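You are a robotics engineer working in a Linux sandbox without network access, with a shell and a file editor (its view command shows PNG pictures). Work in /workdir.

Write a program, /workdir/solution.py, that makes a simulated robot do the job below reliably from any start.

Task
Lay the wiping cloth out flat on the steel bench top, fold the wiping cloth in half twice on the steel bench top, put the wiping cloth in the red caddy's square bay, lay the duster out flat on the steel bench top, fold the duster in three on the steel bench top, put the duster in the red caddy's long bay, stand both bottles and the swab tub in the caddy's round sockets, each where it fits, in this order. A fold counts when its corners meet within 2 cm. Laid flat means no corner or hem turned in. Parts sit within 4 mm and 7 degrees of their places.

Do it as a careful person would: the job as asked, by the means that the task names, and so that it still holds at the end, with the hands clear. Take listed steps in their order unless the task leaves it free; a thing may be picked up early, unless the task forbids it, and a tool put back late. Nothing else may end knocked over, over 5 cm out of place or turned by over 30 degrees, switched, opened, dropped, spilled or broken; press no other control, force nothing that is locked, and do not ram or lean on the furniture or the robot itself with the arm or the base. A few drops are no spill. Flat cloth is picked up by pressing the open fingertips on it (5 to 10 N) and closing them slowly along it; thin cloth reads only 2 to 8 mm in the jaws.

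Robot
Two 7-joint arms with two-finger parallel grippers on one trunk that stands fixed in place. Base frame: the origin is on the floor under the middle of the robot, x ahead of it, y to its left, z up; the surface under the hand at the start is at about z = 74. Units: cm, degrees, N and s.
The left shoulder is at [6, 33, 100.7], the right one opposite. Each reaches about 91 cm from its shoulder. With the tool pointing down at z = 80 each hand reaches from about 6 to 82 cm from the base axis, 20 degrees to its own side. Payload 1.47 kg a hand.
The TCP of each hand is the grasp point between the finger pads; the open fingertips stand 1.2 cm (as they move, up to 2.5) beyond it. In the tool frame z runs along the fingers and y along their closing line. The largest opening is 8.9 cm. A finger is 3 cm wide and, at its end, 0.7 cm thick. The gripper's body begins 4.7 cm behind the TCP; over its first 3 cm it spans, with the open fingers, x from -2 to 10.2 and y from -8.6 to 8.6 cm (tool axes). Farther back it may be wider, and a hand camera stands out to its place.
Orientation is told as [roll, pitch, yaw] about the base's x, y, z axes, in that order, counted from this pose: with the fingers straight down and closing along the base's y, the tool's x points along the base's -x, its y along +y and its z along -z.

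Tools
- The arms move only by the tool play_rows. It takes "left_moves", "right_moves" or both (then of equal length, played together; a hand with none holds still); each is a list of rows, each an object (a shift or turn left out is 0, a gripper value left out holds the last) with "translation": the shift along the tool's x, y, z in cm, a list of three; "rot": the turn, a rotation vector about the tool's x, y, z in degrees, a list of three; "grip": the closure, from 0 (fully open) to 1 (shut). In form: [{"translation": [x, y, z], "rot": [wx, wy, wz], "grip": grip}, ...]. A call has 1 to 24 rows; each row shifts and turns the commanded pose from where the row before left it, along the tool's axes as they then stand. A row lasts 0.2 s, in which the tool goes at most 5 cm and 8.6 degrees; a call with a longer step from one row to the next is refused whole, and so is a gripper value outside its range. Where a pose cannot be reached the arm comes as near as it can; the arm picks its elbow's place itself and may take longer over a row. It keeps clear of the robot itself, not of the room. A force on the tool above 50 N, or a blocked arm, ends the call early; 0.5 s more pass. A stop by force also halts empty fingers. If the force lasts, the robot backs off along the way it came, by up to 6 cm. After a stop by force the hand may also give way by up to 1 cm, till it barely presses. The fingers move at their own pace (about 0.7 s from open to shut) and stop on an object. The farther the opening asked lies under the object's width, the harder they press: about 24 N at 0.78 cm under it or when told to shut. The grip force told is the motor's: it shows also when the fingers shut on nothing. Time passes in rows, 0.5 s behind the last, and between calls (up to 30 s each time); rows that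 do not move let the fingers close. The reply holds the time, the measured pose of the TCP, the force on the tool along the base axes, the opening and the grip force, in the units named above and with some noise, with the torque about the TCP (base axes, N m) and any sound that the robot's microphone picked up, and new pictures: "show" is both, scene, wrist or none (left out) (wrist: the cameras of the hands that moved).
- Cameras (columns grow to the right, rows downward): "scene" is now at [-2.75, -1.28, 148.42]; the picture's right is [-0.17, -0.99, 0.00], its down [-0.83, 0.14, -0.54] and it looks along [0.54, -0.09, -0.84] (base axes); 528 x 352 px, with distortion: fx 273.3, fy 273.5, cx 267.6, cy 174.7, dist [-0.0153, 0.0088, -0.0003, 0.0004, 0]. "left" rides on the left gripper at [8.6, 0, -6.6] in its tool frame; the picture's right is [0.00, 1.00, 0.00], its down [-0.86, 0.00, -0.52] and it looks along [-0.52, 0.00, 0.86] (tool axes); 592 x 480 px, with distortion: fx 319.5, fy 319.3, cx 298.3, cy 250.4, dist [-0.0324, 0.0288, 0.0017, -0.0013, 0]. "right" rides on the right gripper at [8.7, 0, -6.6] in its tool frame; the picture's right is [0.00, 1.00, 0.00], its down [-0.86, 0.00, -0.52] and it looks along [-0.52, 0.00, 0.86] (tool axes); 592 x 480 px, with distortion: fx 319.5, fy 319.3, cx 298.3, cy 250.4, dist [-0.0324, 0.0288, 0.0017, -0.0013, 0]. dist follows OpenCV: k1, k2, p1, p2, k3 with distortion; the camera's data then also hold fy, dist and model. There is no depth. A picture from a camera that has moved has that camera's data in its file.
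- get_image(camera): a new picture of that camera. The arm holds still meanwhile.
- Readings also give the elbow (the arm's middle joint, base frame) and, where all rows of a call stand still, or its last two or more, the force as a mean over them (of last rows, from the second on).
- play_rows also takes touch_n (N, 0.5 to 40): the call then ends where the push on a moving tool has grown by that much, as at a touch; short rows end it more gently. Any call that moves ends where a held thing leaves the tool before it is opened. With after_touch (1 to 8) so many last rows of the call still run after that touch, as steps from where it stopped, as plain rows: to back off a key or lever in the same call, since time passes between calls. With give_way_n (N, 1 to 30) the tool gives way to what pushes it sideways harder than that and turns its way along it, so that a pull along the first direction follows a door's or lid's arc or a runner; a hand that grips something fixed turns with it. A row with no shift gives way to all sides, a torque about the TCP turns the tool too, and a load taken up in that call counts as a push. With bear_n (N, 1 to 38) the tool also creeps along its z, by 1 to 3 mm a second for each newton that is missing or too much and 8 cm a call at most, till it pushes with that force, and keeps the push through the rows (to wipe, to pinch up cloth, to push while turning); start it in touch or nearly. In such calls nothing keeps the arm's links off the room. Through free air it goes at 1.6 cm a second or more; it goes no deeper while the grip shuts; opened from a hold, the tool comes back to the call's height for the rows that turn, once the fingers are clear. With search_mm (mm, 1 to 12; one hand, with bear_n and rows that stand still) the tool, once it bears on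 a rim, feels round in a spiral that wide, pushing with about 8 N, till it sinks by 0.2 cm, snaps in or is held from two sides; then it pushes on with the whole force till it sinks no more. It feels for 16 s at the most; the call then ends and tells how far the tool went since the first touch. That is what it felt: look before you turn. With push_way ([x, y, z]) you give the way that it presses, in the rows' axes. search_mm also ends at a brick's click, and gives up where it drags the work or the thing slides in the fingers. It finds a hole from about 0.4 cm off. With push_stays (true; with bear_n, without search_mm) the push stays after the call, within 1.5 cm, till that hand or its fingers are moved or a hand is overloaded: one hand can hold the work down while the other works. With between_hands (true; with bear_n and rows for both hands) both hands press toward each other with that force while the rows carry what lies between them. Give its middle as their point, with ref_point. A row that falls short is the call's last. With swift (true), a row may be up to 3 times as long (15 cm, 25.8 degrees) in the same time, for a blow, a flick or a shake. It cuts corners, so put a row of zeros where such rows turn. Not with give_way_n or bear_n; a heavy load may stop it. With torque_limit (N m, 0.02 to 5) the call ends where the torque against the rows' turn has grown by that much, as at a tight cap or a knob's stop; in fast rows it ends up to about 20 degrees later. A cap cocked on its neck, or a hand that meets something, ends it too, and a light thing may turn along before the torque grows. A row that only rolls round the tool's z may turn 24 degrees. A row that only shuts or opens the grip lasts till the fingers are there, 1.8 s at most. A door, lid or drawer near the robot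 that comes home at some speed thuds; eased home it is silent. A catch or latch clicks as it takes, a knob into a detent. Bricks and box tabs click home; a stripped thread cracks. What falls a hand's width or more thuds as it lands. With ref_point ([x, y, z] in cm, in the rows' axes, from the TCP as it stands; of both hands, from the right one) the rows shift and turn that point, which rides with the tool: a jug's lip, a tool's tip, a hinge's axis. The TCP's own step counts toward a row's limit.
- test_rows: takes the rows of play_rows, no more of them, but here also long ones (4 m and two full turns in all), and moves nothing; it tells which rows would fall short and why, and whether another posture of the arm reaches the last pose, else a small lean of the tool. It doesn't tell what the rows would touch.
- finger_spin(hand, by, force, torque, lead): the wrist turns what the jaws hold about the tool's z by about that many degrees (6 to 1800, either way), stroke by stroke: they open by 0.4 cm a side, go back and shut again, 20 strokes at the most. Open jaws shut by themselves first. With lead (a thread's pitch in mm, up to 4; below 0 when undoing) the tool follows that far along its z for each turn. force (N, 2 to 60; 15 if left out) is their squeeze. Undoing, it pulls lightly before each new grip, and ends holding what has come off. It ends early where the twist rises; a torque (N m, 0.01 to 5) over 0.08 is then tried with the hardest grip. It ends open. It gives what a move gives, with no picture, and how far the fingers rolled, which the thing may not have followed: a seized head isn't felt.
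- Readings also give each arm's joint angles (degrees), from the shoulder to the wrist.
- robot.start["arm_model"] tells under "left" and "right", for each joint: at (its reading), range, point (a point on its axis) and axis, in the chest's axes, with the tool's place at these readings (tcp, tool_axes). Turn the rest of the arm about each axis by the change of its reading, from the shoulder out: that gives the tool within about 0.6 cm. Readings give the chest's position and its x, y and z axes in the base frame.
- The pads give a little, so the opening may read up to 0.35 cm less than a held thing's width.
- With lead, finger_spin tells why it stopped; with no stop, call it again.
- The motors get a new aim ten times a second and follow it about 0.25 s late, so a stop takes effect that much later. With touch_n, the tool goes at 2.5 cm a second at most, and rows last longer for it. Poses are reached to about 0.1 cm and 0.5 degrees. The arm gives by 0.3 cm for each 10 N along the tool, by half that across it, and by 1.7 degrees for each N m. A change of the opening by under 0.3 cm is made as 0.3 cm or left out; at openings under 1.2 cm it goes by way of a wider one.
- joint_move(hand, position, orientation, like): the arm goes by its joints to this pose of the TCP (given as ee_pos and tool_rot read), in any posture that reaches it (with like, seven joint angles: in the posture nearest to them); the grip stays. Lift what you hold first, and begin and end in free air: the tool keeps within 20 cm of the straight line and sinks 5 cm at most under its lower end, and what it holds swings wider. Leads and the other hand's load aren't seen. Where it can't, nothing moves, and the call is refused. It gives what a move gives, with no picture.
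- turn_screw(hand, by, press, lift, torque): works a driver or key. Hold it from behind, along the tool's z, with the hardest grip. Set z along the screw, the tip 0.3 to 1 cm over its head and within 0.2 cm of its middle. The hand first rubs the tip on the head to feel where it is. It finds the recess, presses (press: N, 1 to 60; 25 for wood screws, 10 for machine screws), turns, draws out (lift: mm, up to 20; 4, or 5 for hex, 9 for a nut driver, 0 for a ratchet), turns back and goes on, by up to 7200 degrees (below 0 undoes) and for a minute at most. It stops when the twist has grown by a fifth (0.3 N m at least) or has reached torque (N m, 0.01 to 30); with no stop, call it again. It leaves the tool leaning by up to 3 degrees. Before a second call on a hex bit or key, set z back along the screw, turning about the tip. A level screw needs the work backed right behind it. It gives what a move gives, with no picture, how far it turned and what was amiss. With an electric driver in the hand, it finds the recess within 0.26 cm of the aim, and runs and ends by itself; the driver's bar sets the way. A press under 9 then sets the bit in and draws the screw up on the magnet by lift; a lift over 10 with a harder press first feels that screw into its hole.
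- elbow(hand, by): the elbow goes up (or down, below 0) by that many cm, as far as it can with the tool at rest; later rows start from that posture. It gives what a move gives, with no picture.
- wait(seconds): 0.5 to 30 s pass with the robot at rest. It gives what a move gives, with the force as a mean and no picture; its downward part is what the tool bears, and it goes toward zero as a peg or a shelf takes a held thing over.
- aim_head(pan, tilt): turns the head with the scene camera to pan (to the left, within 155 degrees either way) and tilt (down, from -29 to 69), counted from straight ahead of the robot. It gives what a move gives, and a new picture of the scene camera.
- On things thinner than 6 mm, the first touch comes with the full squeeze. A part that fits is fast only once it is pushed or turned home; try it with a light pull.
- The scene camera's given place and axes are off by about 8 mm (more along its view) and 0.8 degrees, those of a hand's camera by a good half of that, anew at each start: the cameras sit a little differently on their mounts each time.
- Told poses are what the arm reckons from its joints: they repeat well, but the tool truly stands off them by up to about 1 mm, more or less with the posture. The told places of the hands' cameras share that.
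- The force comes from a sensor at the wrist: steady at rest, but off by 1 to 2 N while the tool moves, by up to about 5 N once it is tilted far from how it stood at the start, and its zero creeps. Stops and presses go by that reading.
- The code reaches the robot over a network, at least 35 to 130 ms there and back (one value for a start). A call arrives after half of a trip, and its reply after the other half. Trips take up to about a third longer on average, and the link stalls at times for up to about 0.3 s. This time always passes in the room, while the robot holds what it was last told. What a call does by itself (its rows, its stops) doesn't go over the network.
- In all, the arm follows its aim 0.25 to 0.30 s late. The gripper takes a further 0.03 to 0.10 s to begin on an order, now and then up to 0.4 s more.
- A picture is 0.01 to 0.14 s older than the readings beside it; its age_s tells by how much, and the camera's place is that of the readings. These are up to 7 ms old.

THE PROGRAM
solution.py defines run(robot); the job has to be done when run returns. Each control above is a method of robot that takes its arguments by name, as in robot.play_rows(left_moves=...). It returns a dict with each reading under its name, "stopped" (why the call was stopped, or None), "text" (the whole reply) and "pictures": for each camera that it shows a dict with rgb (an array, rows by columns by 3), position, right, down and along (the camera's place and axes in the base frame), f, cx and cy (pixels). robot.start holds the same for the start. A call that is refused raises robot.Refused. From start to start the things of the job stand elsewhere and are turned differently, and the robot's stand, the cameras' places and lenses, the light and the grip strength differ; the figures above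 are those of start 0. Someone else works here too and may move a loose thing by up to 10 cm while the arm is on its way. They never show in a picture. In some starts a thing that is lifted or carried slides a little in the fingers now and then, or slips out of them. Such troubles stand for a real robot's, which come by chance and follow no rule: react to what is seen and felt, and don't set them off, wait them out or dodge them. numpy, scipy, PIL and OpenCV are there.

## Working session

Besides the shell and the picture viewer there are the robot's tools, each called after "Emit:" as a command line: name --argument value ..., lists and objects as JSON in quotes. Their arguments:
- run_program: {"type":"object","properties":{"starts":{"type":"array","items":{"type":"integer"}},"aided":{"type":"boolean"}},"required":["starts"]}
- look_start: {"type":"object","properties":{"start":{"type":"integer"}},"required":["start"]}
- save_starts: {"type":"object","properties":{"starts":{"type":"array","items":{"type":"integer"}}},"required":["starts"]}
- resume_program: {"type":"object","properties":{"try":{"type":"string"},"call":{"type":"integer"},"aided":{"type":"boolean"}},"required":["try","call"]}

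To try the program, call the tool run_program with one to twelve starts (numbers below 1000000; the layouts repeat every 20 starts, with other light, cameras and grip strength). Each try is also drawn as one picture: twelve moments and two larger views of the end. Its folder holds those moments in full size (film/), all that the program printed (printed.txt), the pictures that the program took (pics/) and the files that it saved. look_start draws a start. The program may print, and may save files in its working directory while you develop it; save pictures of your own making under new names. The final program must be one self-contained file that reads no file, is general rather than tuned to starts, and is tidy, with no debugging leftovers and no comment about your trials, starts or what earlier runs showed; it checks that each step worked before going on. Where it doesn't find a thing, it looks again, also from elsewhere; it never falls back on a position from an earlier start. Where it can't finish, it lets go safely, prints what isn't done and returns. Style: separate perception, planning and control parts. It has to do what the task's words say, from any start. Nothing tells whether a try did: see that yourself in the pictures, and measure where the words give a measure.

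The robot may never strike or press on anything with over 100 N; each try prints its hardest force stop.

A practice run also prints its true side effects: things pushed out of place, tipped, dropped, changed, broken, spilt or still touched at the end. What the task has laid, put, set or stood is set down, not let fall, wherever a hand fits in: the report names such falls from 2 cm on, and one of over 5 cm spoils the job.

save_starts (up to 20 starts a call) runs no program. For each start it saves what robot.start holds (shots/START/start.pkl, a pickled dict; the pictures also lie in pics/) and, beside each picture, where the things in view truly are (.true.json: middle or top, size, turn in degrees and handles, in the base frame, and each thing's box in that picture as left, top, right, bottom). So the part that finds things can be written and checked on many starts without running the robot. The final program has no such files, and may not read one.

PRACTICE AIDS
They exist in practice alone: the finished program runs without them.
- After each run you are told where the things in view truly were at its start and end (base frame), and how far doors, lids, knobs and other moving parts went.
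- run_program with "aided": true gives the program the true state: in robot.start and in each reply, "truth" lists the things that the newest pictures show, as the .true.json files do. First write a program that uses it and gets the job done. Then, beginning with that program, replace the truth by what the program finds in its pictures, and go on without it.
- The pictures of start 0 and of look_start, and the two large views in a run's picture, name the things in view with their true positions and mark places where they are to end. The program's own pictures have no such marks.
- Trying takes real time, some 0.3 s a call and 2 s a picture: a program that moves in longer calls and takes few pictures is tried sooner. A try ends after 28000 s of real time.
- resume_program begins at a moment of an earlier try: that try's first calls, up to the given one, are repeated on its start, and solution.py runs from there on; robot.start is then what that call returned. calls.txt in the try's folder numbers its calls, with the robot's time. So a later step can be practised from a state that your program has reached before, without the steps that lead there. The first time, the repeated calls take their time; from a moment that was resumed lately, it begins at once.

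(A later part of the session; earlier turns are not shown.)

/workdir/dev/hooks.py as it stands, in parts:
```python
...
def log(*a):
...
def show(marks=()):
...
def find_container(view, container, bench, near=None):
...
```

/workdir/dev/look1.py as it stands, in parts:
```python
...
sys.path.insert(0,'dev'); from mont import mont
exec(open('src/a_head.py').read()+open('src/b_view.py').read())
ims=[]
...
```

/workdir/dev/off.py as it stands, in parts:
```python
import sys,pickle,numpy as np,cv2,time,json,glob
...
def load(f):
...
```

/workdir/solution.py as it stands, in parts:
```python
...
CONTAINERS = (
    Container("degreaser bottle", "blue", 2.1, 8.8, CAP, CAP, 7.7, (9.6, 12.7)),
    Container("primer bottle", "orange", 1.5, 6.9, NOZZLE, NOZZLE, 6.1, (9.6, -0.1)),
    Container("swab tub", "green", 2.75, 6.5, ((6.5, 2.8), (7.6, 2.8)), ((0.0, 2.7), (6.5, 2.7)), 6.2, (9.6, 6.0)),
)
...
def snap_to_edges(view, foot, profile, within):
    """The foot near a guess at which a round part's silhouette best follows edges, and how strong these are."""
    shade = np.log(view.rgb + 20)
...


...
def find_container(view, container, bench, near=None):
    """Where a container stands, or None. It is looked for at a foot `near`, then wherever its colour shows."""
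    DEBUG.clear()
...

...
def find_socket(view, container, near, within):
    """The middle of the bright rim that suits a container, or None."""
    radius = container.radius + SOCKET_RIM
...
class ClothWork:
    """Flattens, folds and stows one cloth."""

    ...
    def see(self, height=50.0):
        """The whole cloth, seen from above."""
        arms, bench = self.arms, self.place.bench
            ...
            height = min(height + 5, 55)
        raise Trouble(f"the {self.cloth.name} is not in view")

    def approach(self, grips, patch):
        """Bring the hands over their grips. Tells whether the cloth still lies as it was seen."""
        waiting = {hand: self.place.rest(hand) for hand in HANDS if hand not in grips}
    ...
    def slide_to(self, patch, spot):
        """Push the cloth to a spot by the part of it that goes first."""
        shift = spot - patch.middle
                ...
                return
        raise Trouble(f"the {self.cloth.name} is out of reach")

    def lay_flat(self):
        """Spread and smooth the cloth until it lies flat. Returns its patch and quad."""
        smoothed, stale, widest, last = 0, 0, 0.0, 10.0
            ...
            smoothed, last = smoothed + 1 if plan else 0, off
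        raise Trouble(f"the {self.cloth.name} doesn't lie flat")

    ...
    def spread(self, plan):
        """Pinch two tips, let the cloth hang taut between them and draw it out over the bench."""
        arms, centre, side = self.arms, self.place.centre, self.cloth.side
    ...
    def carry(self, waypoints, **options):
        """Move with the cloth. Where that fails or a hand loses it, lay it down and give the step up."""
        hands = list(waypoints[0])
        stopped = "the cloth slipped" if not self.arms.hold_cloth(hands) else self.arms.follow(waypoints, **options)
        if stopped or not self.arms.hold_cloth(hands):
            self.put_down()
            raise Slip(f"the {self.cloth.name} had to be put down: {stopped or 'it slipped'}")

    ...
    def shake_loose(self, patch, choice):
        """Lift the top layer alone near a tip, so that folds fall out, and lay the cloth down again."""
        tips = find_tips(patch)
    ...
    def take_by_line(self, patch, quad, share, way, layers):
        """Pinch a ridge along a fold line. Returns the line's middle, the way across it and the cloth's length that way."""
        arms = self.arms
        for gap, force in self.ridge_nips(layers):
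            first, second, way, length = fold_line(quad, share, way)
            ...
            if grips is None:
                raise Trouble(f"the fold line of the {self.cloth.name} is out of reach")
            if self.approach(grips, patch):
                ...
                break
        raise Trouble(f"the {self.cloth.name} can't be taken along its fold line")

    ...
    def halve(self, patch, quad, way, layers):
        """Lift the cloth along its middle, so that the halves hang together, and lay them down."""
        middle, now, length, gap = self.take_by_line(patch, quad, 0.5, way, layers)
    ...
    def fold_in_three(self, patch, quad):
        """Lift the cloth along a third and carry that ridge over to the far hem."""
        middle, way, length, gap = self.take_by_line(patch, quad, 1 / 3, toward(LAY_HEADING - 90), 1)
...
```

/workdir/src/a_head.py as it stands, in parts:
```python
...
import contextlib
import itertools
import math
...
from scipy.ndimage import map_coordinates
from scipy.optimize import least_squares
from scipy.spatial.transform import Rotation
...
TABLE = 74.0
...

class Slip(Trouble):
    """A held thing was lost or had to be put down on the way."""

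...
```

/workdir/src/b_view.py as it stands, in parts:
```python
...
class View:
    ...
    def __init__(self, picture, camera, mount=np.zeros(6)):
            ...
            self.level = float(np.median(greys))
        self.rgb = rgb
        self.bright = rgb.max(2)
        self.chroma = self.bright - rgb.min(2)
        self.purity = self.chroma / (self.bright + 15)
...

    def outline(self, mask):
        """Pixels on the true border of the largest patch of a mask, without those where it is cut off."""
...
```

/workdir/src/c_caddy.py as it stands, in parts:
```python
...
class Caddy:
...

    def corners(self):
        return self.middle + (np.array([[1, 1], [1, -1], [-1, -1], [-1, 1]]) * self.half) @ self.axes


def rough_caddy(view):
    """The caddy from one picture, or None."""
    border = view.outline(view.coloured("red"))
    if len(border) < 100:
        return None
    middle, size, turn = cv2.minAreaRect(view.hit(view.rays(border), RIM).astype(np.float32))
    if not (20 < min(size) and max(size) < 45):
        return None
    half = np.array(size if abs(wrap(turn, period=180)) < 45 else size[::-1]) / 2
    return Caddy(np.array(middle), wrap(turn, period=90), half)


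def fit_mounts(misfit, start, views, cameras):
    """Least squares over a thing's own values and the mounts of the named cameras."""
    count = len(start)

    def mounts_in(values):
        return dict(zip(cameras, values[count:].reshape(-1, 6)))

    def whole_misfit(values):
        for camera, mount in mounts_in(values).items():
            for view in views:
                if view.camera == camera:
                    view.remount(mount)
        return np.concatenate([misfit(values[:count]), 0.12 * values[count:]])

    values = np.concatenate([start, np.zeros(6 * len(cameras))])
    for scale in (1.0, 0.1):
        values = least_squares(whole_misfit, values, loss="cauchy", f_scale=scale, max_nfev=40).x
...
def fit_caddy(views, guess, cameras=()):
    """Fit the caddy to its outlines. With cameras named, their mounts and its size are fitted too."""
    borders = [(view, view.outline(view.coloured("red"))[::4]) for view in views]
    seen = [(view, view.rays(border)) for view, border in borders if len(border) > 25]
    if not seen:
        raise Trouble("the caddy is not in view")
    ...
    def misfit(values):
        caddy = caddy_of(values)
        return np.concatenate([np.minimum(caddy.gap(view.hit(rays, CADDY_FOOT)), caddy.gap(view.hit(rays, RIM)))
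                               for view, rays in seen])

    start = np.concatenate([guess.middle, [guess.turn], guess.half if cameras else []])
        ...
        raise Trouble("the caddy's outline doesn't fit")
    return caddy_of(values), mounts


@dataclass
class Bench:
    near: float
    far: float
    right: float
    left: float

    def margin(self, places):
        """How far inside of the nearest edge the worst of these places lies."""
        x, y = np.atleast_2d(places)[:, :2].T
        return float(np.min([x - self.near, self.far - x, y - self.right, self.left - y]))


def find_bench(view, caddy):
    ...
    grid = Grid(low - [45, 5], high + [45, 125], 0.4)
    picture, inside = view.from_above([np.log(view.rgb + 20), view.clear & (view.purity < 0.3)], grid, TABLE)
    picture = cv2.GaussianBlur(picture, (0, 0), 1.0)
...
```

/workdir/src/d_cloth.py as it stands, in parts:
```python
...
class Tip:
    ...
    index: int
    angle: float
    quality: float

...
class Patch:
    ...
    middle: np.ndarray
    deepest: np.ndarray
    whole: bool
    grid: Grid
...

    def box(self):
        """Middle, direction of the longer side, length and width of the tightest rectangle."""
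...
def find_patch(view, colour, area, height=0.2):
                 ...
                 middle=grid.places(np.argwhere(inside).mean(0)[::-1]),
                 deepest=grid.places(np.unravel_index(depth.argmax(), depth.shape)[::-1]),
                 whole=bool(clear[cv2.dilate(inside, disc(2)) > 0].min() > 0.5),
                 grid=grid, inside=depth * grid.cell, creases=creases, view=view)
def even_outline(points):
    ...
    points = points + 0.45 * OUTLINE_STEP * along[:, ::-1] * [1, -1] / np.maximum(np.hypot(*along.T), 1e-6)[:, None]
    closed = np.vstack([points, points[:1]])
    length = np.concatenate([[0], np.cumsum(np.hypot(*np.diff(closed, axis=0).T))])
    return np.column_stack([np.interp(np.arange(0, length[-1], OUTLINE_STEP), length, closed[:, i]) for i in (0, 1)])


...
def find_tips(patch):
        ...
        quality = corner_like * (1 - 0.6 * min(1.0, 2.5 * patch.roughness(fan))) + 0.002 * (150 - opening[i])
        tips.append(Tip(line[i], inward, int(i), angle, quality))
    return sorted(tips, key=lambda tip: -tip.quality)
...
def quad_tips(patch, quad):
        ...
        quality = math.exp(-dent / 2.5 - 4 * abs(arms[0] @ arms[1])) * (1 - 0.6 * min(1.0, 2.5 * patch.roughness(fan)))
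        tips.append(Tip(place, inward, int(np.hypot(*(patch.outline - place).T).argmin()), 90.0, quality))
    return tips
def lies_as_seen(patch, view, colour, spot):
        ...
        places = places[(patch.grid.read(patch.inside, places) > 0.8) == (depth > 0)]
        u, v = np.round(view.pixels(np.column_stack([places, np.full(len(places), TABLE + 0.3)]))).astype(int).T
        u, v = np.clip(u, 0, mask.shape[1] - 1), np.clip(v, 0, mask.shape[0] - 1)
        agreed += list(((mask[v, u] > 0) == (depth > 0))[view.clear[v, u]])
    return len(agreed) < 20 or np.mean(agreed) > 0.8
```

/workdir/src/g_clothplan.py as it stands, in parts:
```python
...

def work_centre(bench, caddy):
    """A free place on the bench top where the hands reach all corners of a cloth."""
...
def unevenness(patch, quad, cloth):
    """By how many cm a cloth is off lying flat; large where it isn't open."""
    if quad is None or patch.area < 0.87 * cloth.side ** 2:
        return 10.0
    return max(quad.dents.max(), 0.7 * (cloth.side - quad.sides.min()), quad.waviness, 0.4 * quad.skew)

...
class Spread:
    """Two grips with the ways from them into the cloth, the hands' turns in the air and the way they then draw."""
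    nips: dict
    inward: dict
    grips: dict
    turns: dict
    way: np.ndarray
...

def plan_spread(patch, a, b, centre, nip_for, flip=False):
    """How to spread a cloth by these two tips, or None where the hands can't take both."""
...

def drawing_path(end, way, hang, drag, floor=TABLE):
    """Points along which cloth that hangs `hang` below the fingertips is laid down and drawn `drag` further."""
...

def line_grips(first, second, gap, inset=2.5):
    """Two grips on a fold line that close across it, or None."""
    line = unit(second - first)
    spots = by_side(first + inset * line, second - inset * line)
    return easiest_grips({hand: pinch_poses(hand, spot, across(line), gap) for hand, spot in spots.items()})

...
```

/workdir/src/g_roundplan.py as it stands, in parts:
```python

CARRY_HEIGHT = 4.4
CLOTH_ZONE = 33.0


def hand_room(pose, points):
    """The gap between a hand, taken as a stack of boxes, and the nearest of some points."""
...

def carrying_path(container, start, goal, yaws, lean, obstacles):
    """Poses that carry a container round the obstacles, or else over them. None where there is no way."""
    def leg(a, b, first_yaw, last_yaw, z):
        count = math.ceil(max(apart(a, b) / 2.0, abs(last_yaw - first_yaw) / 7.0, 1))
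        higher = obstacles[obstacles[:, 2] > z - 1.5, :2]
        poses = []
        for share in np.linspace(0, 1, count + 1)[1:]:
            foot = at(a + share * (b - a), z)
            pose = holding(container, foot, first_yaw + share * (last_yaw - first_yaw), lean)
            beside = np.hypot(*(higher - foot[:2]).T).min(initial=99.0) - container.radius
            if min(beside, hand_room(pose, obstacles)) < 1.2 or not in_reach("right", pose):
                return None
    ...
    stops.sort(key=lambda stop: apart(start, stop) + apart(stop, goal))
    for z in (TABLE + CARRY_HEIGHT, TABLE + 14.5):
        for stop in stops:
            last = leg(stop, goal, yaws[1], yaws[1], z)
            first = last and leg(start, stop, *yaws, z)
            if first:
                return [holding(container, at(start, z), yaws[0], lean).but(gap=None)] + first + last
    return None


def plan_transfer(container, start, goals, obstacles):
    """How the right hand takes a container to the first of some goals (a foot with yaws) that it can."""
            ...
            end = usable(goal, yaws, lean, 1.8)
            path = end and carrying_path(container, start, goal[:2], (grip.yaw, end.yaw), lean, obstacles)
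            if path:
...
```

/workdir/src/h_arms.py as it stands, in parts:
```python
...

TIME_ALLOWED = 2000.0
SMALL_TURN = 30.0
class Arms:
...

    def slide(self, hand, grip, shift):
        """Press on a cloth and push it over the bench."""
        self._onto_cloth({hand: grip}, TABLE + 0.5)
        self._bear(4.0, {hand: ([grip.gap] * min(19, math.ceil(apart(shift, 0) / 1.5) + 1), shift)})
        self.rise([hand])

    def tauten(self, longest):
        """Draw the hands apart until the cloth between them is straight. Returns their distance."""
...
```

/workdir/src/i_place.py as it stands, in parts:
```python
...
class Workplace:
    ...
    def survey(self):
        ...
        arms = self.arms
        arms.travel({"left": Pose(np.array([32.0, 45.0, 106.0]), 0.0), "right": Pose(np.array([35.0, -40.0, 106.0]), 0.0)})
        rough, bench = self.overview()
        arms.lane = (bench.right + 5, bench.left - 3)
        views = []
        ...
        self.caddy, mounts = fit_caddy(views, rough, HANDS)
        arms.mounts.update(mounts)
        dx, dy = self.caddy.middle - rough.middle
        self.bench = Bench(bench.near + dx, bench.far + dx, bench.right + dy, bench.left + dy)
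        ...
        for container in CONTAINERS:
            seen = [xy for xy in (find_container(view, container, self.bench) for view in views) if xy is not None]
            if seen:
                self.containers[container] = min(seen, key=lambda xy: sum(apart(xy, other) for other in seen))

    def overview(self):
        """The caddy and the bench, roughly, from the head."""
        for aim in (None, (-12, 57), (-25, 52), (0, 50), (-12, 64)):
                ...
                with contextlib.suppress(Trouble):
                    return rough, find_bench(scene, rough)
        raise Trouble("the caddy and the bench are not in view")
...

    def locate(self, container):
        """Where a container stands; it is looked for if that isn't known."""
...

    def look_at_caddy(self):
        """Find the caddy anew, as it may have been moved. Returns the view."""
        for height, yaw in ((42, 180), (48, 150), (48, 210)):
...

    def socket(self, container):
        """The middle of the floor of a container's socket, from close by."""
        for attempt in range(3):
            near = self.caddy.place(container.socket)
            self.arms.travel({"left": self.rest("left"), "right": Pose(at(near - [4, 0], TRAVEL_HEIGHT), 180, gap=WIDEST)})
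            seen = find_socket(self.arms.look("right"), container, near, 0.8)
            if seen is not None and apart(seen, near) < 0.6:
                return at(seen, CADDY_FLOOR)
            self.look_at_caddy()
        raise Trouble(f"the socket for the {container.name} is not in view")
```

View /workdir/pics/m.png

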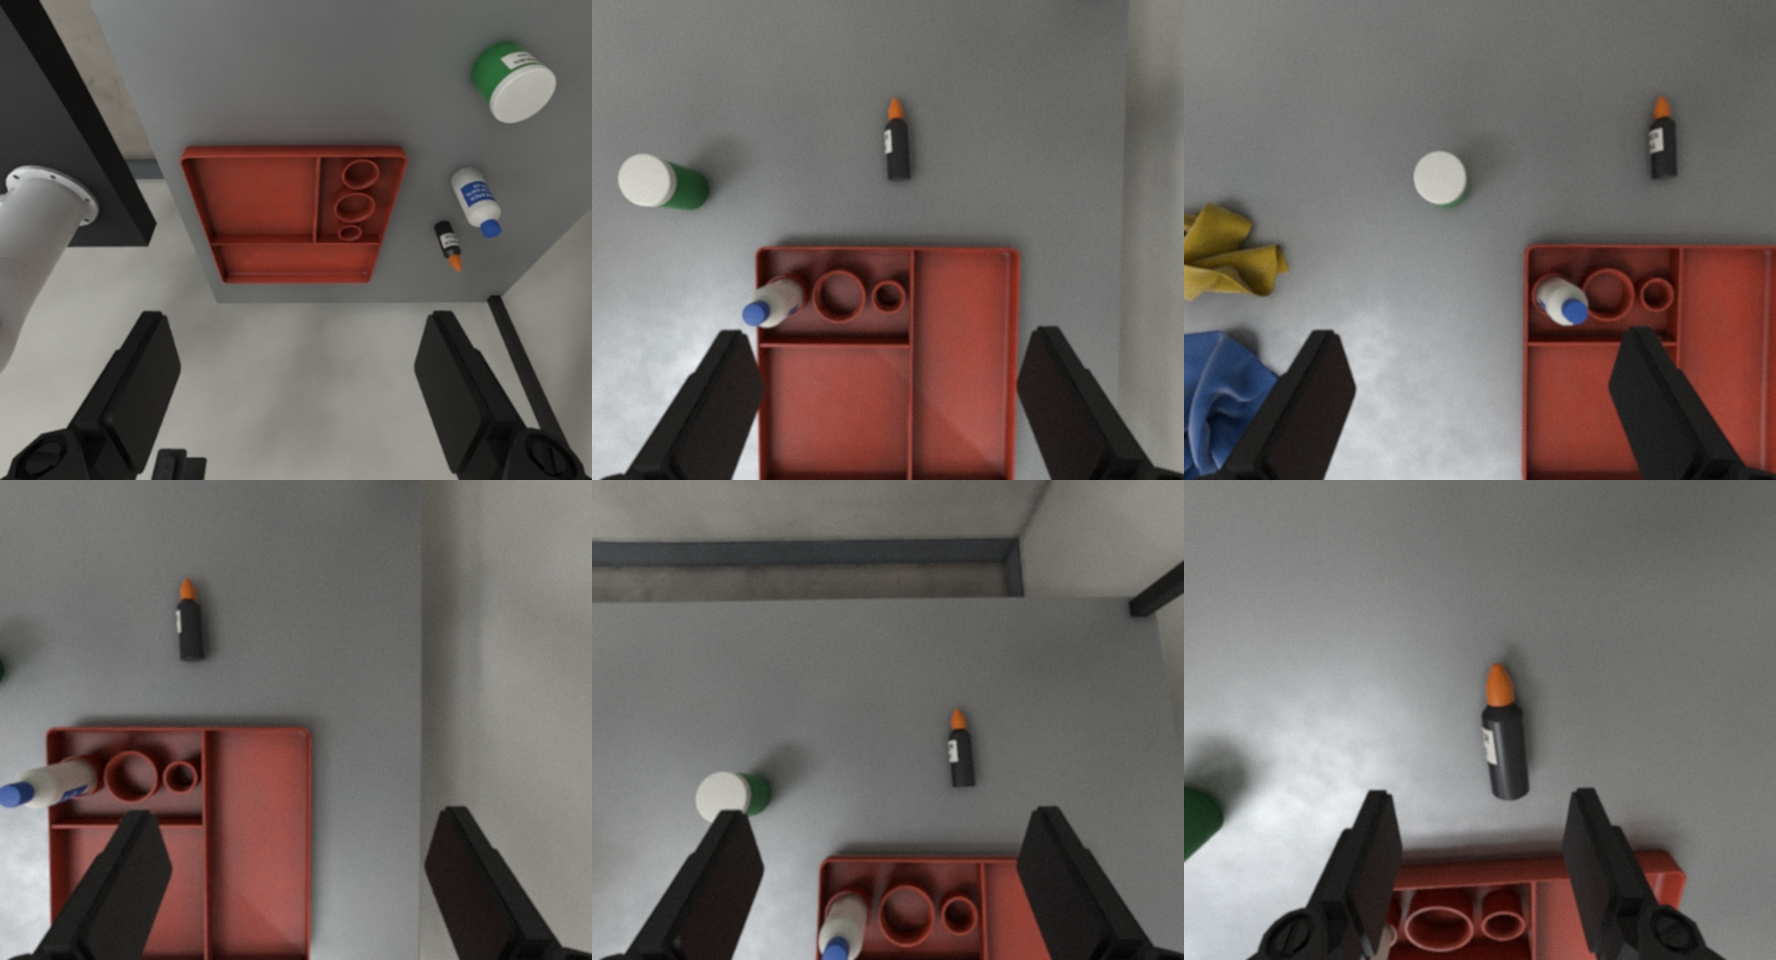

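```bash
cd /workdir && cp -r src dev/src_029 && python3 - <<'E'
import re
def sub(path, old, new, count=1):
    s=open(path).read(); assert old in s, (path, old[:60]); open(path,'w').write(s.replace(old,new,count))

sub('src/a_head.py','''class Slip(Trouble):
    """A held thing was lost or had to be put down on the way."""''','''class Setback(Trouble):
    """A step went wrong in a way that doing it again makes good; the hands are empty."""''')
sub('src/a_head.py','from scipy.optimize import least_squares','from scipy.optimize import least_squares, minimize')
sub('src/b_view.py','''        self.rgb = rgb
''','''        self.rgb = rgb
        self.shade = np.log(rgb + 20)
''')
sub('src/b_view.py','''    def outline(self, mask):''','''    def read(self, image, points):
        """An image of this view at points in the room; 0 where they don't show."""
        uv = np.round(self.pixels(points)).astype(int)
        u, v = np.clip(uv[..., 0], 0, image.shape[1] - 1), np.clip(uv[..., 1], 0, image.shape[0] - 1)
        return image[v, u] * self.clear[v, u]

    def outline(self, mask):''')
sub('src/d_cloth.py','''        u, v = np.round(view.pixels(np.column_stack([places, np.full(len(places), TABLE + 0.3)]))).astype(int).T
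        u, v = np.clip(u, 0, mask.shape[1] - 1), np.clip(v, 0, mask.shape[0] - 1)
        agreed += list(((mask[v, u] > 0) == (depth > 0))[view.clear[v, u]])
''','''        points = np.column_stack([places, np.full(len(places), TABLE + 0.3)])
        agreed += list(((view.read(mask, points) > 0) == (depth > 0))[view.read(view.clear, points)])
''')
sub('src/d_cloth.py','''    def box(self):''','''    def inner_places(self, depth):
        """Places on the cloth at least so far from its outline, or as far as there are any."""
        return self.grid.places(np.argwhere(self.inside > min(depth, 0.8 * self.inside.max()))[:, ::-1])

    def box(self):''')
sub('src/d_cloth.py','''    deepest: np.ndarray
''','')
sub('src/d_cloth.py','''                 deepest=grid.places(np.unravel_index(depth.argmax(), depth.shape)[::-1]),
''','')
sub('src/d_cloth.py','''    angle: float
    quality''','''    quality''')
sub('src/d_cloth.py','int(i), angle, quality)','int(i), quality)')
sub('src/d_cloth.py','.argmin()), 90.0, quality)','.argmin()), quality)')

sub('src/c_caddy.py','np.log(view.rgb + 20), view.clear','view.shade, view.clear')
sub('src/c_caddy.py','''    def corners(self):
        return self.middle + (np.array([[1, 1], [1, -1], [-1, -1], [-1, 1]]) * self.half) @ self.axes
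''','''    def corners(self):
        return self.place(np.array([[1, 1], [1, -1], [-1, -1], [-1, 1]]) * self.half)

    def surface(self):
        points = Grid(-self.half, self.half + 0.1, 1.5).points(RIM).reshape(-1, 3)
        return np.column_stack([self.place(points[:, :2]), points[:, 2]])

    def beyond(self, bay, places):
        """How far places lie outside of a bay, along and across the caddy; below 0 inside."""
        return np.abs((np.atleast_2d(places) - self.middle) @ self.axes.T - bay.middle) - bay.half

    def off_outline(self, view, rays):
        """How far rays of a view pass outside of the caddy's silhouette."""
        return np.minimum(self.gap(view.hit(rays, CADDY_FOOT)), self.gap(view.hit(rays, RIM)))


@dataclass(frozen=True)
class Bay:
    """A bay's middle and half size in the caddy's axes."""
    name: str
    middle: tuple
    half: tuple


SQUARE_BAY = Bay("square bay", (-6.1, 6.5), (9.3, 9.3))
LONG_BAY = Bay("long bay", (0.0, -9.6), (15.4, 6.2))


def caddy_rays(view):
    border = view.outline(view.coloured("red"))
    return view.rays(border) if len(border) > 100 else None
''')
sub('src/c_caddy.py','''    border = view.outline(view.coloured("red"))
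    if len(border) < 100:
        return None
    middle, size, turn = cv2.minAreaRect(view.hit(view.rays(border), RIM).astype(np.float32))
''','''    rays = caddy_rays(view)
    if rays is None:
        return None
    middle, size, turn = cv2.minAreaRect(view.hit(rays, RIM).astype(np.float32))
''')
sub('src/c_caddy.py','''    borders = [(view, view.outline(view.coloured("red"))[::4]) for view in views]
    seen = [(view, view.rays(border)) for view, border in borders if len(border) > 25]
''','''    seen = [(view, rays[::4]) for view, rays in zip(views, map(caddy_rays, views)) if rays is not None]
''')
sub('src/c_caddy.py','''        caddy = caddy_of(values)
        return np.concatenate([np.minimum(caddy.gap(view.hit(rays, CADDY_FOOT)), caddy.gap(view.hit(rays, RIM)))
                               for view, rays in seen])
''','''        return np.concatenate([caddy_of(values).off_outline(view, rays) for view, rays in seen])
''')
sub('src/c_caddy.py','''    return caddy_of(values), mounts

''','''    return caddy_of(values), mounts


def fit_mount(view, caddy):
    """The mount with which a view shows the caddy where it is known to be."""
    rays = caddy_rays(view)
    return fit_mounts(lambda _: caddy.off_outline(view, rays), [], [view], [view.camera])[1]


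def caddy_has_moved(view, caddy):
    """Whether the caddy shows where it shouldn't be. Things that hide part of it don't matter."""
    rays = caddy_rays(view)
    return rays is not None and np.mean(caddy.off_outline(view, rays) > 0.9) > 0.08

''')
E
cat > src/e_round.py <<'E'


@dataclass(frozen=True)
class Container:
    """A bottle or tub. `top` outlines its cap or lid by heights and radii; the cap has the colour, or the
    body under a lid. `socket` is the middle of its socket in the caddy's axes."""
    name: str
    colour: str
    lidded: bool
    radius: float
    shoulder: float
    top: tuple
    grip_height: float
    socket: tuple

    @property
    def height(self):
        return self.top[-1][0]

    @property
    def body(self):
        return tuple((z, self.radius) for z in np.linspace(0, self.shoulder, 6))

    @property
    def paint(self):
        return self.body if self.lidded else self.top

    def surface(self, foot):
        return rings(foot, self.body + self.top, step=30)


CONTAINERS = (
    Container("degreaser bottle", "blue", False, 2.1, 8.8, ((10.2, 1.1), (11.6, 1.1)), 7.7, (9.6, 12.7)),
    Container("primer bottle", "orange", False, 1.5, 6.9, ((7.5, 0.9), (8.6, 0.88), (10.0, 0.25)), 6.1, (9.6, -0.1)),
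    Container("swab tub", "green", True, 2.75, 6.5, ((6.5, 2.8), (7.6, 2.8)), 6.2, (9.6, 6.0)),
)
SOCKET_RIM = 0.4


@dataclass
class Sighting:
    """The middle of a container's base and, if it lies, the way to its top."""
    foot: np.ndarray
    way: np.ndarray = None

    def agrees(self, other):
        if self.way is None or other.way is None:
            return self.way is other.way and apart(self.foot, other.foot) < 0.8
        return apart(self.foot, other.foot) < 1.0 and self.way @ other.way > 0.99


def rings(foot, profile, way=None, step=10):
    """Points on circles about an axis that stands upright or lies along `way`."""
    angles = np.radians(np.arange(0, 360, step))
    axes = np.eye(3) if way is None else np.array([at(across(way), 0), [0, 0, 1], at(way, 0)])
    return foot + np.vstack([np.column_stack([r * np.cos(angles), r * np.sin(angles), np.full(len(angles), z)])
                             for z, r in profile]) @ axes


def silhouette(view, foot, profile, way=None):
    return cv2.convexHull(view.pixels(rings(foot, profile, way)).astype(np.float32))[:, 0]


def edge_contrast(view, hull, shifts=np.zeros((1, 2))):
    """How strong the edges along a silhouette are, for each of some shifts in the picture."""
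    points = resampled(hull, count=60)
    along = np.roll(points, -1, 0) - np.roll(points, 1, 0)
    normals = along[:, ::-1] * [1, -1] / np.maximum(np.hypot(*along.T), 1e-6)[:, None]
    sides = [cv2.remap(view.shade, (points + shifts[:, None] + way * normals).astype(np.float32), None,
                       cv2.INTER_LINEAR, borderMode=cv2.BORDER_REPLICATE) for way in (1.2, -1.2)]
    return np.sqrt(np.linalg.norm(sides[0] - sides[1], axis=2)).mean(1)


def snap_to_edges(view, foot, profile, within):
    """The foot near a guess at which a round part's silhouette best follows edges, and how strong these are."""
    for reach, step in ((within, 0.2), (0.6, 0.1), (0.16, 0.02)):
        shifts = Grid(np.full(2, -reach), np.full(2, reach + step / 2), step).points(0.0).reshape(-1, 3)
        middle = foot + [0, 0, profile[0][0]]
        scores = edge_contrast(view, silhouette(view, foot, profile), view.pixels(middle + shifts) - view.pixels(middle))
        foot = foot + shifts[scores.argmax()]
    return foot, float(scores.max())


def top_at(view, container, foot, within):
    """The strength of the evidence and the foot of a container whose cap or lid shows near a guess, or None."""
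    foot, contrast = snap_to_edges(view, foot, container.top, within)
    outline = silhouette(view, foot, container.top)
    if outline.min() < 2 or (outline.max(0) > np.array(view.bright.shape[::-1]) - 3).any() or contrast < 0.42:
        return None
    top = cv2.fillConvexPoly(np.zeros(view.bright.shape, np.uint8), np.round(outline * 16).astype(np.int32), 1, shift=4)
    core = cv2.erode(top, disc(3 if container.lidded else 2)) > 0
    if not core.any():
        return None
    if container.lidded:
        dim, light = np.percentile(view.bright[core], [20, 80])
        plain = dim > max(0.85 * view.level, 0.7 * light) and np.percentile(view.purity[core], 85) < 0.25
    else:
        mask, around = view.coloured(container.colour), cv2.dilate(top, disc(5)) > cv2.dilate(top, disc(2))
        plain = mask[top > 0].mean() > 0.75 and mask[around].mean() < 0.25 and np.percentile(view.purity[core], 10) > 0.36
    return (contrast + edge_contrast(view, silhouette(view, foot, container.body))[0], tuple(foot[:2])) if plain else None


def painted_spots(view, container, bench, z):
    """Where the container's colour shows if it is at height z, each with its size in pixels."""
    mask = cv2.morphologyEx(view.coloured(container.colour), cv2.MORPH_CLOSE, disc(1))
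    _, _, sizes, middles = cv2.connectedComponentsWithStats(mask)
    spots = [(view.hit(view.rays(middle), z)[0], size) for size, middle in zip(sizes[1:, cv2.CC_STAT_AREA], middles[1:])]
    return [(spot, size) for spot, size in spots if size > 15 and bench.margin(spot) > -3]


def find_standing(view, container, bench, near=None):
    """Where a container stands, or None. It is looked for at a foot `near`, then wherever its colour shows."""
    found = [] if near is None else [top_at(view, container, near, 1.2)]
    if not any(found):
        for spot, size in painted_spots(view, container, bench, TABLE + np.mean(container.paint, axis=0)[0]):
            share = size / cv2.contourArea(silhouette(view, at(spot, TABLE), container.paint))
            if (0 if container.lidded else 0.6) < share < 1.5:
                found.append(top_at(view, container, at(spot, TABLE), 4.4 if container.lidded else 0.6))
    return Sighting(np.array(max(filter(None, found))[1])) if any(found) else None


def find_lying(view, container, bench):
    """How a container lies on the bench top, or None."""
    z, paint_along = TABLE + container.radius, np.mean(container.paint, axis=0)[0]

    def placed(values):
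        way = toward(10 * values[2])
        return at(values[:2] - paint_along * way, z), way

    def dullness(values):
        foot, way = placed(values)
        return -np.mean([edge_contrast(view, silhouette(view, foot, part, way)) for part in (container.body, container.top)])

    fits = []
    for spot, size in painted_spots(view, container, bench, z):
        foot, way = placed(np.append(spot, 0.0))
        if 0.4 < size / cv2.contourArea(silhouette(view, foot, container.paint, way)) < 2.0:
            start = min((np.append(spot, turn) for turn in np.arange(0, 36, 0.4)), key=dullness)
            fits.append(minimize(dullness, start, method="Nelder-Mead",
                                 options={"initial_simplex": start + 0.4 * np.eye(4, 3), "xatol": 0.02, "fatol": 0.01}))
    best = min(fits, key=lambda fit: fit.fun, default=None)
    if best is None or -best.fun < 0.5:
        return None
    foot, way = placed(best.x)
    return Sighting(foot[:2], way)


def find_socket(view, container, near, within):
    """The middle of the bright rim that suits a container, or None."""
    radius = container.radius + SOCKET_RIM
    reach = radius + 0.7
    grid = Grid(near - within - reach, near + within + reach, 0.04)
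    shade = view.from_above([np.log(view.rgb[..., 0] + 10)], grid, RIM)[0]
    offsets = np.arange(-round(reach / grid.cell), round(reach / grid.cell) + 1) * grid.cell
    off_rim = (np.hypot(*np.meshgrid(offsets, offsets)) - radius) / 0.16
    ring = (1 - off_rim ** 2) * np.exp(-off_rim ** 2 / 2)
    score = cv2.matchTemplate(shade, ((ring - ring.mean()) / np.maximum(ring, 0).sum()).astype(np.float32), cv2.TM_CCORR)
    if score.max() < 0.12:
        return None
    return grid.places(np.array(np.unravel_index(score.argmax(), score.shape)[::-1]) + len(offsets) // 2)


def shows_cloth(view, spot, radius):
    """Whether a cloth's colour shows on the bench top about a spot."""
    points = rings(at(spot, TABLE + 0.5), [(0, r) for r in np.arange(0, radius, 1.0)])
    return view.read(view.coloured("blue") | view.coloured("yellow"), points).mean() > 0.03
E
python3 - <<'E'
def sub(path, old, new, count=1):
    s=open(path).read(); assert old in s, (path, old[:60]); open(path,'w').write(s.replace(old,new,count))
sub('/workdir/src/d_cloth.py','''    closed = np.vstack([points, points[:1]])
    length = np.concatenate([[0], np.cumsum(np.hypot(*np.diff(closed, axis=0).T))])
    return np.column_stack([np.interp(np.arange(0, length[-1], OUTLINE_STEP), length, closed[:, i]) for i in (0, 1)])
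''','''    return resampled(points)


def resampled(points, count=None):
    """Evenly spaced points on a closed line: so many, or else OUTLINE_STEP apart."""
    closed = np.vstack([points, points[:1]])
    length = np.concatenate([[0], np.cumsum(np.hypot(*np.diff(closed, axis=0).T))])
    stops = np.linspace(0, length[-1], count or round(length[-1] / OUTLINE_STEP), endpoint=False)
    return np.column_stack([np.interp(stops, length, closed[:, i]) for i in (0, 1)])
''')
E
grep -h "socket" runs/029_start*/log.txt | grep -o "float32([0-9.]*" | cut -d'(' -f2 | sort -n | head -3
cat > dev/t_lying.py <<'E'
exec(open('dev/off.py').read())
np.set_printoptions(precision=2)
C={c.name:c for c in CONTAINERS}
import collections
stat=collections.Counter(); t0=time.time(); n=0
for f in sorted(glob.glob('runs/02[89]_start*/dbg/c*.pk')):
    d=pickle.load(open(f,'rb'))
    if d['mount'] is None or not d['truth']: continue
    if 'start26' in f and 75<int(f[-7:-3])<128: continue
    v=View(d['pic'],d['cam'],d['mount']); c=C[d['name']]; b=Bench(**d['bench']); t=d['truth']
    s=find_standing(v,c,b,d['near']); l=find_lying(v,c,b); n+=1
    e=None if s is None else apart(s.foot,t['centre'][:2])
    if t['tilt']>45: print(f[5:],c.name[:3],'LYING true',t['centre'],'stand',e,'lying',l and (l.foot+l.way*c.height/2,round(heading(l.way))))
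    else:
        stat['ok' if e is not None and e<.6 else 'none' if e is None else 'bad']+=1; stat['falselying']+=l is not None
        if e is None or e>.6: print(f[5:],c.name[:3],e)
print(stat,(time.time()-t0)/n)
E
python3 dev/t_lying.py
```

```text
0.048400413
0.052816857
0.08664495Traceback (most recent call last):
  File "/workdir/dev/t_lying.py", line 11, in <module>
    s=find_standing(v,c,b,d['near']); l=find_lying(v,c,b); n+=1
                          ~^^^^^^^^
KeyError: 'near'
```

```bash
cd /workdir && sed -i "s/d\['near'\])/d.get('near'))/" dev/t_lying.py && python3 dev/t_lying.py; grep  "socket" runs/029_start*/log.txt | awk -F'float32\\(' '{split($2,a,")"); if (a[1]<0.3) print $0}' | cut -c1-170; grep -h "socket" runs/029_start*/log.txt | wc -l
```

```text
028_start11/dbg/c0088.pk swa None
028_start11/dbg/c0093.pk swa None
028_start11/dbg/c0095.pk swa None
028_start11/dbg/c0103.pk swa None
028_start17/dbg/c0023.pk swa None
029_start23/dbg/c0102.pk swa None
029_start23/dbg/c0125.pk swa None
029_start26/dbg/c0056.pk pri LYING true [74.9, -40.4, 75.5] stand None lying (array([ 74.93, -40.22]), 3)
029_start26/dbg/c0058.pk pri LYING true [74.9, -40.4, 75.5] stand None lying (array([ 74.9, -40.4]), 2)
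029_start26/dbg/c0060.pk pri LYING true [74.9, -40.4, 75.5] stand None lying (array([ 74.9, -40.1]), 2)
029_start26/dbg/c0062.pk pri LYING true [74.9, -40.4, 75.5] stand 2.564234355618036 lying (array([ 74.74, -40.28]), 3)
029_start26/dbg/c0070.pk pri LYING true [74.9, -40.4, 75.5] stand None lying (array([ 74.51, -40.3 ]), 2)
029_start26/dbg/c0073.pk pri LYING true [74.9, -40.4, 75.5] stand None lying (array([ 74.97, -40.23]), 3)
029_start26/dbg/c0075.pk pri LYING true [74.9, -40.4, 75.5] stand None lying (array([ 74.9 , -40.44]), 2)
029_start32/dbg/c0076.pk swa None
029_start37/dbg/c0023.pk swa None
Counter({'ok': 125, 'falselying': 13, 'none': 9}) 0.08120274543762207
runs/029_start21/log.txt:[82] t=167 r=243   socket swa [-0.45  0.55] vs true (array([18.12,  7.1 ]), -85.0) [np.float32(0.052816857)]
runs/029_start23/log.txt:[67] t=125 r=151   socket pri [ 0.08 -0.8 ] vs true (array([ 9.63, -0.44]), -92.0) [np.float32(0.15856123)]
runs/029_start23/log.txt:[71] t=129 r=159   socket pri [ 0.08 -0.04] vs true (array([ 9.61, -0.59]), -92.0) [np.float32(0.24842252)]
runs/029_start23/log.txt:[129] t=235 r=367   socket swa [-0.09 -0.81] vs true (array([10.04,  5.44]), -94.0) [np.float32(0.08664495)]
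runs/029_start23/log.txt:[133] t=239 r=373   socket swa [0.03 0.03] vs true (array([10.01,  5.24]), -94.0) [np.float32(0.15525642)]
runs/029_start26/log.txt:[152] t=268 r=419   socket swa [-0.53  0.27] vs true (array([18.03,  6.73]), -86.0) [np.float32(0.048400413)]
runs/029_start32/log.txt:[80] t=145 r=197   socket swa [-0.01 -0.81] vs true (array([9.82, 5.61]), -92.0) [np.float32(0.17943668)]
runs/029_start32/log.txt:[84] t=150 r=206   socket swa [ 0.03 -0.01] vs true (array([9.82, 5.58]), -92.0) [np.float32(0.17431556)]
49
```

```bash
cd /workdir && python3 - <<'E'
def sub(path, old, new, count=1):
    s=open(path).read(); assert old in s, (path, old[:60]); open(path,'w').write(s.replace(old,new,count))
sub('src/e_round.py','score.max() < 0.12','score.max() < 0.09')

P='src/g_clothplan.py'
s=open(P).read()
head=s[:s.index('def work_centre')]
s=s.replace(head,'''

@dataclass(frozen=True)
class Nip:
    """A way to pinch cloth: how far inside of its outline, how wide, how hard, and how far the hand goes inward."""
    inset: float
    gap: float
    force: float
    shift: float = 0.0


@dataclass(frozen=True)
class Cloth:
    """A square cloth. One that is `limp` tucks a pinched corner under. `lip` takes it when it is folded."""
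    name: str
    colour: str
    side: float
    limp: bool
    folded: tuple
    lip: Nip
    bay: Bay


WIPING_CLOTH = Cloth("wiping cloth", "blue", 29.7, False, (14.85, 14.85), Nip(1.7, 5.0, 14.0), SQUARE_BAY)
DUSTER = Cloth("duster", "yellow", 26.9, True, (26.9, 9.0), Nip(2.95, 7.5, 22.0), LONG_BAY)
TIP_NIPS = (Nip(1.4, 4.0, 7.0, 0.7), Nip(2.0, 5.2, 9.0, 0.7), Nip(4.0, 4.0, 10.0, 1.2))
RIDGE_NIPS = {1: (Nip(2.5, 4.5, 7.0), Nip(2.5, 4.5, 9.0), Nip(3.0, 5.0, 11.0)),
              2: (Nip(2.5, 5.0, 13.0), Nip(2.5, 4.6, 17.0), Nip(2.5, 5.4, 20.0), Nip(2.5, 5.0, 24.0))}
LAY_HEADING = 20.0
FOLD_TOLERANCE = 2.2


''')
s=s.replace('''    if quad is None or patch.area < 0.87 * cloth.side ** 2:
        return 10.0
    return max(quad.dents.max(), 0.7''','''    if quad is None or patch.area < 0.77 * cloth.side ** 2:
        return 10.0
    return max(quad.dents.max(), 0.7''')
s=s.replace('''    """Two grips with the ways from them into the cloth, the hands' turns in the air and the way they then draw."""
    nips: dict
''','''    """Two grips with the ways from them into the cloth, the hands' turns in the air and the way they then draw.

    With `flip` the cloth comes to lie on its other face, so that what was tucked under shows on top."""
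    nip: Nip
''')
a=s.index('def plan_spread'); b=s.index('def drawing_path')
s=s[:a]+'''def plan_spread(patch, a, b, centre, nip, flip):
    """How to spread a cloth by these two tips, or None where the hands can't take both."""
    tips = by_side(a, b, lambda tip: tip.place)
    spots = {hand: tip.place + nip.inset * tip.inward for hand, tip in tips.items()}
    line = unit(spots["left"] - spots["right"])
    if apart(*spots.values()) < 11.5 or line[1] < 0.2:
        return None
    ahead = toward(LAY_HEADING) * np.sign((patch.middle - a.place) @ across(line) + 1e-6)
    swing = LAY_HEADING + 90 - heading(line)
    out = {"left": toward(LAY_HEADING + 90), "right": toward(LAY_HEADING - 90)}
    turns = {hand: swing + wrap(heading(out[hand] * (-0.4 if flip else 1) + ahead) - heading(-tip.inward) - swing)
             for hand, tip in tips.items()}
    grips = easiest_grips({hand: pinch_poses(hand, spots[hand], tip.inward, nip.gap) for hand, tip in tips.items()},
                          lambda hand, pose: Pose(at(centre + 12 * out[hand], TABLE), pose.yaw + turns[hand]))
    inward = {hand: tip.inward for hand, tip in tips.items()}
    return Spread(nip, inward, grips, turns, -ahead if flip else ahead, flip) if grips else None


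@dataclass
class Stroke:
    """Where a smoothing stroke for a corner begins, which way it goes and how far the hand opens for it."""
    corner: np.ndarray
    start: np.ndarray
    way: np.ndarray
    gap: float
    need: float


def corner_strokes(patch, quad, cloth):
    """A stroke for each corner: out along the diagonal, or across a hem that is turned in there."""
    short = np.maximum(cloth.side - quad.sides, 0)
    along = [unit(quad.corners[(k + 1) % 4] - quad.corners[k]) for k in range(4)]

    def turned_in(k):
        band = [quad.corners[k] + s * along[k] + depth * across(along[k])
                for s in np.arange(2, quad.sides[k] - 2) for depth in np.arange(0.9, 5.0, 0.2)]
        return (short[k - 1] + short[(k + 1) % 4]) * (0.03 + patch.roughness(band))

    hem = max(range(4), key=turned_in)
    widths = {hem: (short[hem - 1], along[hem]), (hem + 1) % 4: (short[(hem + 1) % 4], -along[hem])}
    strokes = []
    for k, (corner, dent) in enumerate(zip(quad.corners, quad.dents)):
        width, inward = widths.get(k, (0.0, None))
        if width > 1.7:
            way = unit(-across(along[hem]) - 0.25 * inward)
            strokes.append(Stroke(corner, corner + 2.0 * inward - max(width + 2.7, 6.0) * way, way, 8.6, width ** 2))
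        else:
            way, inset = unit(corner - quad.middle), float(np.clip(2 * dent + 2.2, 6.0, 9.0))
            need = dent ** 2 + 0.25 * min(max(short[k], short[k - 1]), 1.7) ** 2
            strokes.append(Stroke(corner, corner - inset * way, way, min(inset + 1.0, 8.6), need))
    return strokes


def plan_smoothing(patch, quad, cloth, stroked):
    """Strokes and poses for the two neighbouring corners that need it most, or None.

    Corners that have been stroked before count for less."""
    def need(stroke):
        return stroke.need / (1 + sum(apart(stroke.corner, place) < 6 for place in stroked)) ** 2

    strokes = corner_strokes(patch, quad, cloth)
    for pair in sorted(zip(strokes, strokes[1:] + strokes[:1]), key=lambda pair: -sum(map(need, pair))):
        pair = by_side(*pair, lambda stroke: stroke.start)
        poses = easiest_grips({hand: pinch_poses(hand, stroke.start, stroke.way, 1.0) for hand, stroke in pair.items()})
        if poses:
            return pair, poses
    return None


'''+s[b:]
s=s.replace('''def line_grips(first, second, gap, inset=2.5):''','''def line_grips(first, second, nip):''')
s=s.replace('by_side(first + inset * line, second - inset * line)','by_side(first + nip.inset * line, second - nip.inset * line)')
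s=s.replace('pinch_poses(hand, spot, across(line), gap) for','pinch_poses(hand, spot, across(line), nip.gap) for')
s+='''

def plan_stow(patch, nip, target, way):
    """The right hand's grip on the near edge of a folded cloth, the way out over that edge, the cloth's
    length that way, and the turn that makes this edge face `way`."""
    middle, along, length, width = patch.box()
    sides = [along, -along] + [across(along), -across(along)] * (length < 1.5 * width)
    out = max(sides, key=lambda side: side @ toward(LAY_HEADING + 180))
    length, turn = float(np.ptp(patch.outline @ out)), wrap(heading(way) - heading(out))
    grips = easiest_grips({"right": pinch_poses("right", middle + out * (length / 2 - nip.inset), out, nip.gap)},
                          lambda hand, pose: Pose(at(target, TABLE), pose.yaw + turn))
    if grips is None:
        raise Trouble("the folded cloth is out of reach")
    return grips, out, length, turn


def spot_between_walls(patch, caddy):
    """A place on a cloth that lies in or on the caddy, with none of its walls under it."""
    places = patch.inner_places(2.0)[::7]
    room = np.max([caddy.gap(places)] + [-caddy.beyond(bay, places).max(1) for bay in (SQUARE_BAY, LONG_BAY)], axis=0)
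    return places[np.argmax(np.minimum(room, 4.5) + 0.1 * patch.grid.read(patch.inside, places))]
'''
open(P,'w').write(s)

P='src/g_roundplan.py'
sub(P,'''CARRY_HEIGHT = 4.4
CLOTH_ZONE = 33.0
''','''CLOTH_ZONE = 33.0
OVER_BENCH, OVER_CADDY, OVER_ALL = 3.0, 6.4, 17.0
SLANT = 50.0
''')
sub(P,'''def carrying_path(container, start, goal, yaws, lean, obstacles):
    """Poses that carry a container round the obstacles, or else over them. None where there is no way."""
    def leg(a, b, first_yaw, last_yaw, z):
        count = math.ceil(max(apart(a, b) / 2.0, abs(last_yaw - first_yaw) / 7.0, 1))
        higher = obstacles[obstacles[:, 2] > z - 1.5, :2]
        poses = []
        for share in np.linspace(0, 1, count + 1)[1:]:
            foot = at(a + share * (b - a), z)
            pose = holding(container, foot, first_yaw + share * (last_yaw - first_yaw), lean)
            beside = np.hypot(*(higher - foot[:2]).T).min(initial=99.0) - container.radius
''','''def carrying_path(container, start, goal, yaws, lean, obstacles, caddy):
    """Poses that carry a container round the obstacles, or else over them. None where there is no way.

    The foot stays high enough to clear what it passes even if it sinks a little in the fingers."""
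    def foot_over(xy, least):
        return at(xy, TABLE + max(least, np.interp(caddy.gap(xy)[0] - container.radius, [2, 6], [OVER_CADDY, 0])))

    def leg(a, b, first_yaw, last_yaw, least):
        count = math.ceil(max(apart(a, b) / 1.8, abs(last_yaw - first_yaw) / 7.0, 1))
        poses = []
        for share in np.linspace(0, 1, count + 1)[1:]:
            foot = foot_over(a + share * (b - a), least)
            pose = holding(container, foot, first_yaw + share * (last_yaw - first_yaw), lean)
            higher = obstacles[obstacles[:, 2] > foot[2] - 3.5, :2]
            beside = np.hypot(*(higher - foot[:2]).T).min(initial=99.0) - container.radius
''')
sub(P,'''    for z in (TABLE + CARRY_HEIGHT, TABLE + 14.5):
        for stop in stops:
            last = leg(stop, goal, yaws[1], yaws[1], z)
            first = last and leg(start, stop, *yaws, z)
            if first:
                return [holding(container, at(start, z), yaws[0], lean).but(gap=None)] + first + last
''','''    for least in (OVER_BENCH, OVER_CADDY, OVER_ALL):
        for stop in stops:
            last = leg(stop, goal, yaws[1], yaws[1], least)
            first = last and leg(start, stop, *yaws, least)
            if first:
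                return [holding(container, foot_over(start, least), yaws[0], lean).but(gap=None)] + first + last
''')
sub(P,'def plan_transfer(container, start, goals, obstacles):','def plan_transfer(container, start, goals, obstacles, caddy):')
sub(P,'(grip.yaw, end.yaw), lean, obstacles)','(grip.yaw, end.yaw), lean, obstacles, caddy)')
open(P,'a').write('''

def plan_righting(container, lying, spots, obstacles):
    """The right hand's grip on a lying container, and its pose at a free spot with the container upright.

    Where the hand can't come from the top end, the container is only laid the right way round for that."""
    along = 0.85 * container.grip_height

    def about(tcp, yaw, lean):
        pose = Pose(np.zeros(3), yaw, lean * toward(yaw), 2 * container.radius + 2.4)
        return pose.but(tip=tcp + FINGERTIP * pose.axes[:, 2])

    def usable(pose):
        return (in_reach("right", pose) and in_reach("right", pose.moved(up=12)) and wrist_strain("right", pose) < 150
                and hand_room(pose, obstacles) > 0.4)

    tcp = at(lying.foot + along * lying.way, TABLE + 3.0)
    yaw = wrap(heading(lying.way), middle_yaw("right", tcp))
    options = [(about(tcp, yaw, -SLANT), about(at(spot, TABLE + along), middle_yaw("right", spot) + turn, 90 - SLANT))
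               for spot in spots for turn in (90, -90, 115, -115, 140, -140)]
    for half, turns in ((0, (0, 25, -25)), (180, (140, -140))):
        grip = within_reach("right", about(tcp + [0, 0, 12], wrap(yaw + half, middle_yaw("right", tcp)), 0)).moved(up=-12)
        options += [(grip, carried({"right": grip}, at(spot, grip.tip[2]), middle_yaw("right", spot) + turn - grip.yaw)["right"])
                    for spot in spots for turn in turns]
    for grip, end in options:
        if usable(grip) and usable(end):
            return grip, end.but(gap=None)
    raise Trouble(f"there is no way to stand the {container.name} up")
''')

P='src/h_arms.py'
sub(P,'TIME_ALLOWED = 2000.0','TIME_ALLOWED = 3000.0')
sub(P,'''    def slide(self, hand, grip, shift):
        """Press on a cloth and push it over the bench."""
        self._onto_cloth({hand: grip}, TABLE + 0.5)
''','''    def feel_down(self, hand, z, force=3.0):
        """Lower a hand until it touches something, to z at the lowest. Returns the height of its tip."""
        self.follow([{hand: self.pose(hand).raised_to(z)}], step=0.3, touch_n=force)
        return self.pose(hand).tip[2]

    def slide(self, hand, grip, shift, top=TABLE + 0.5):
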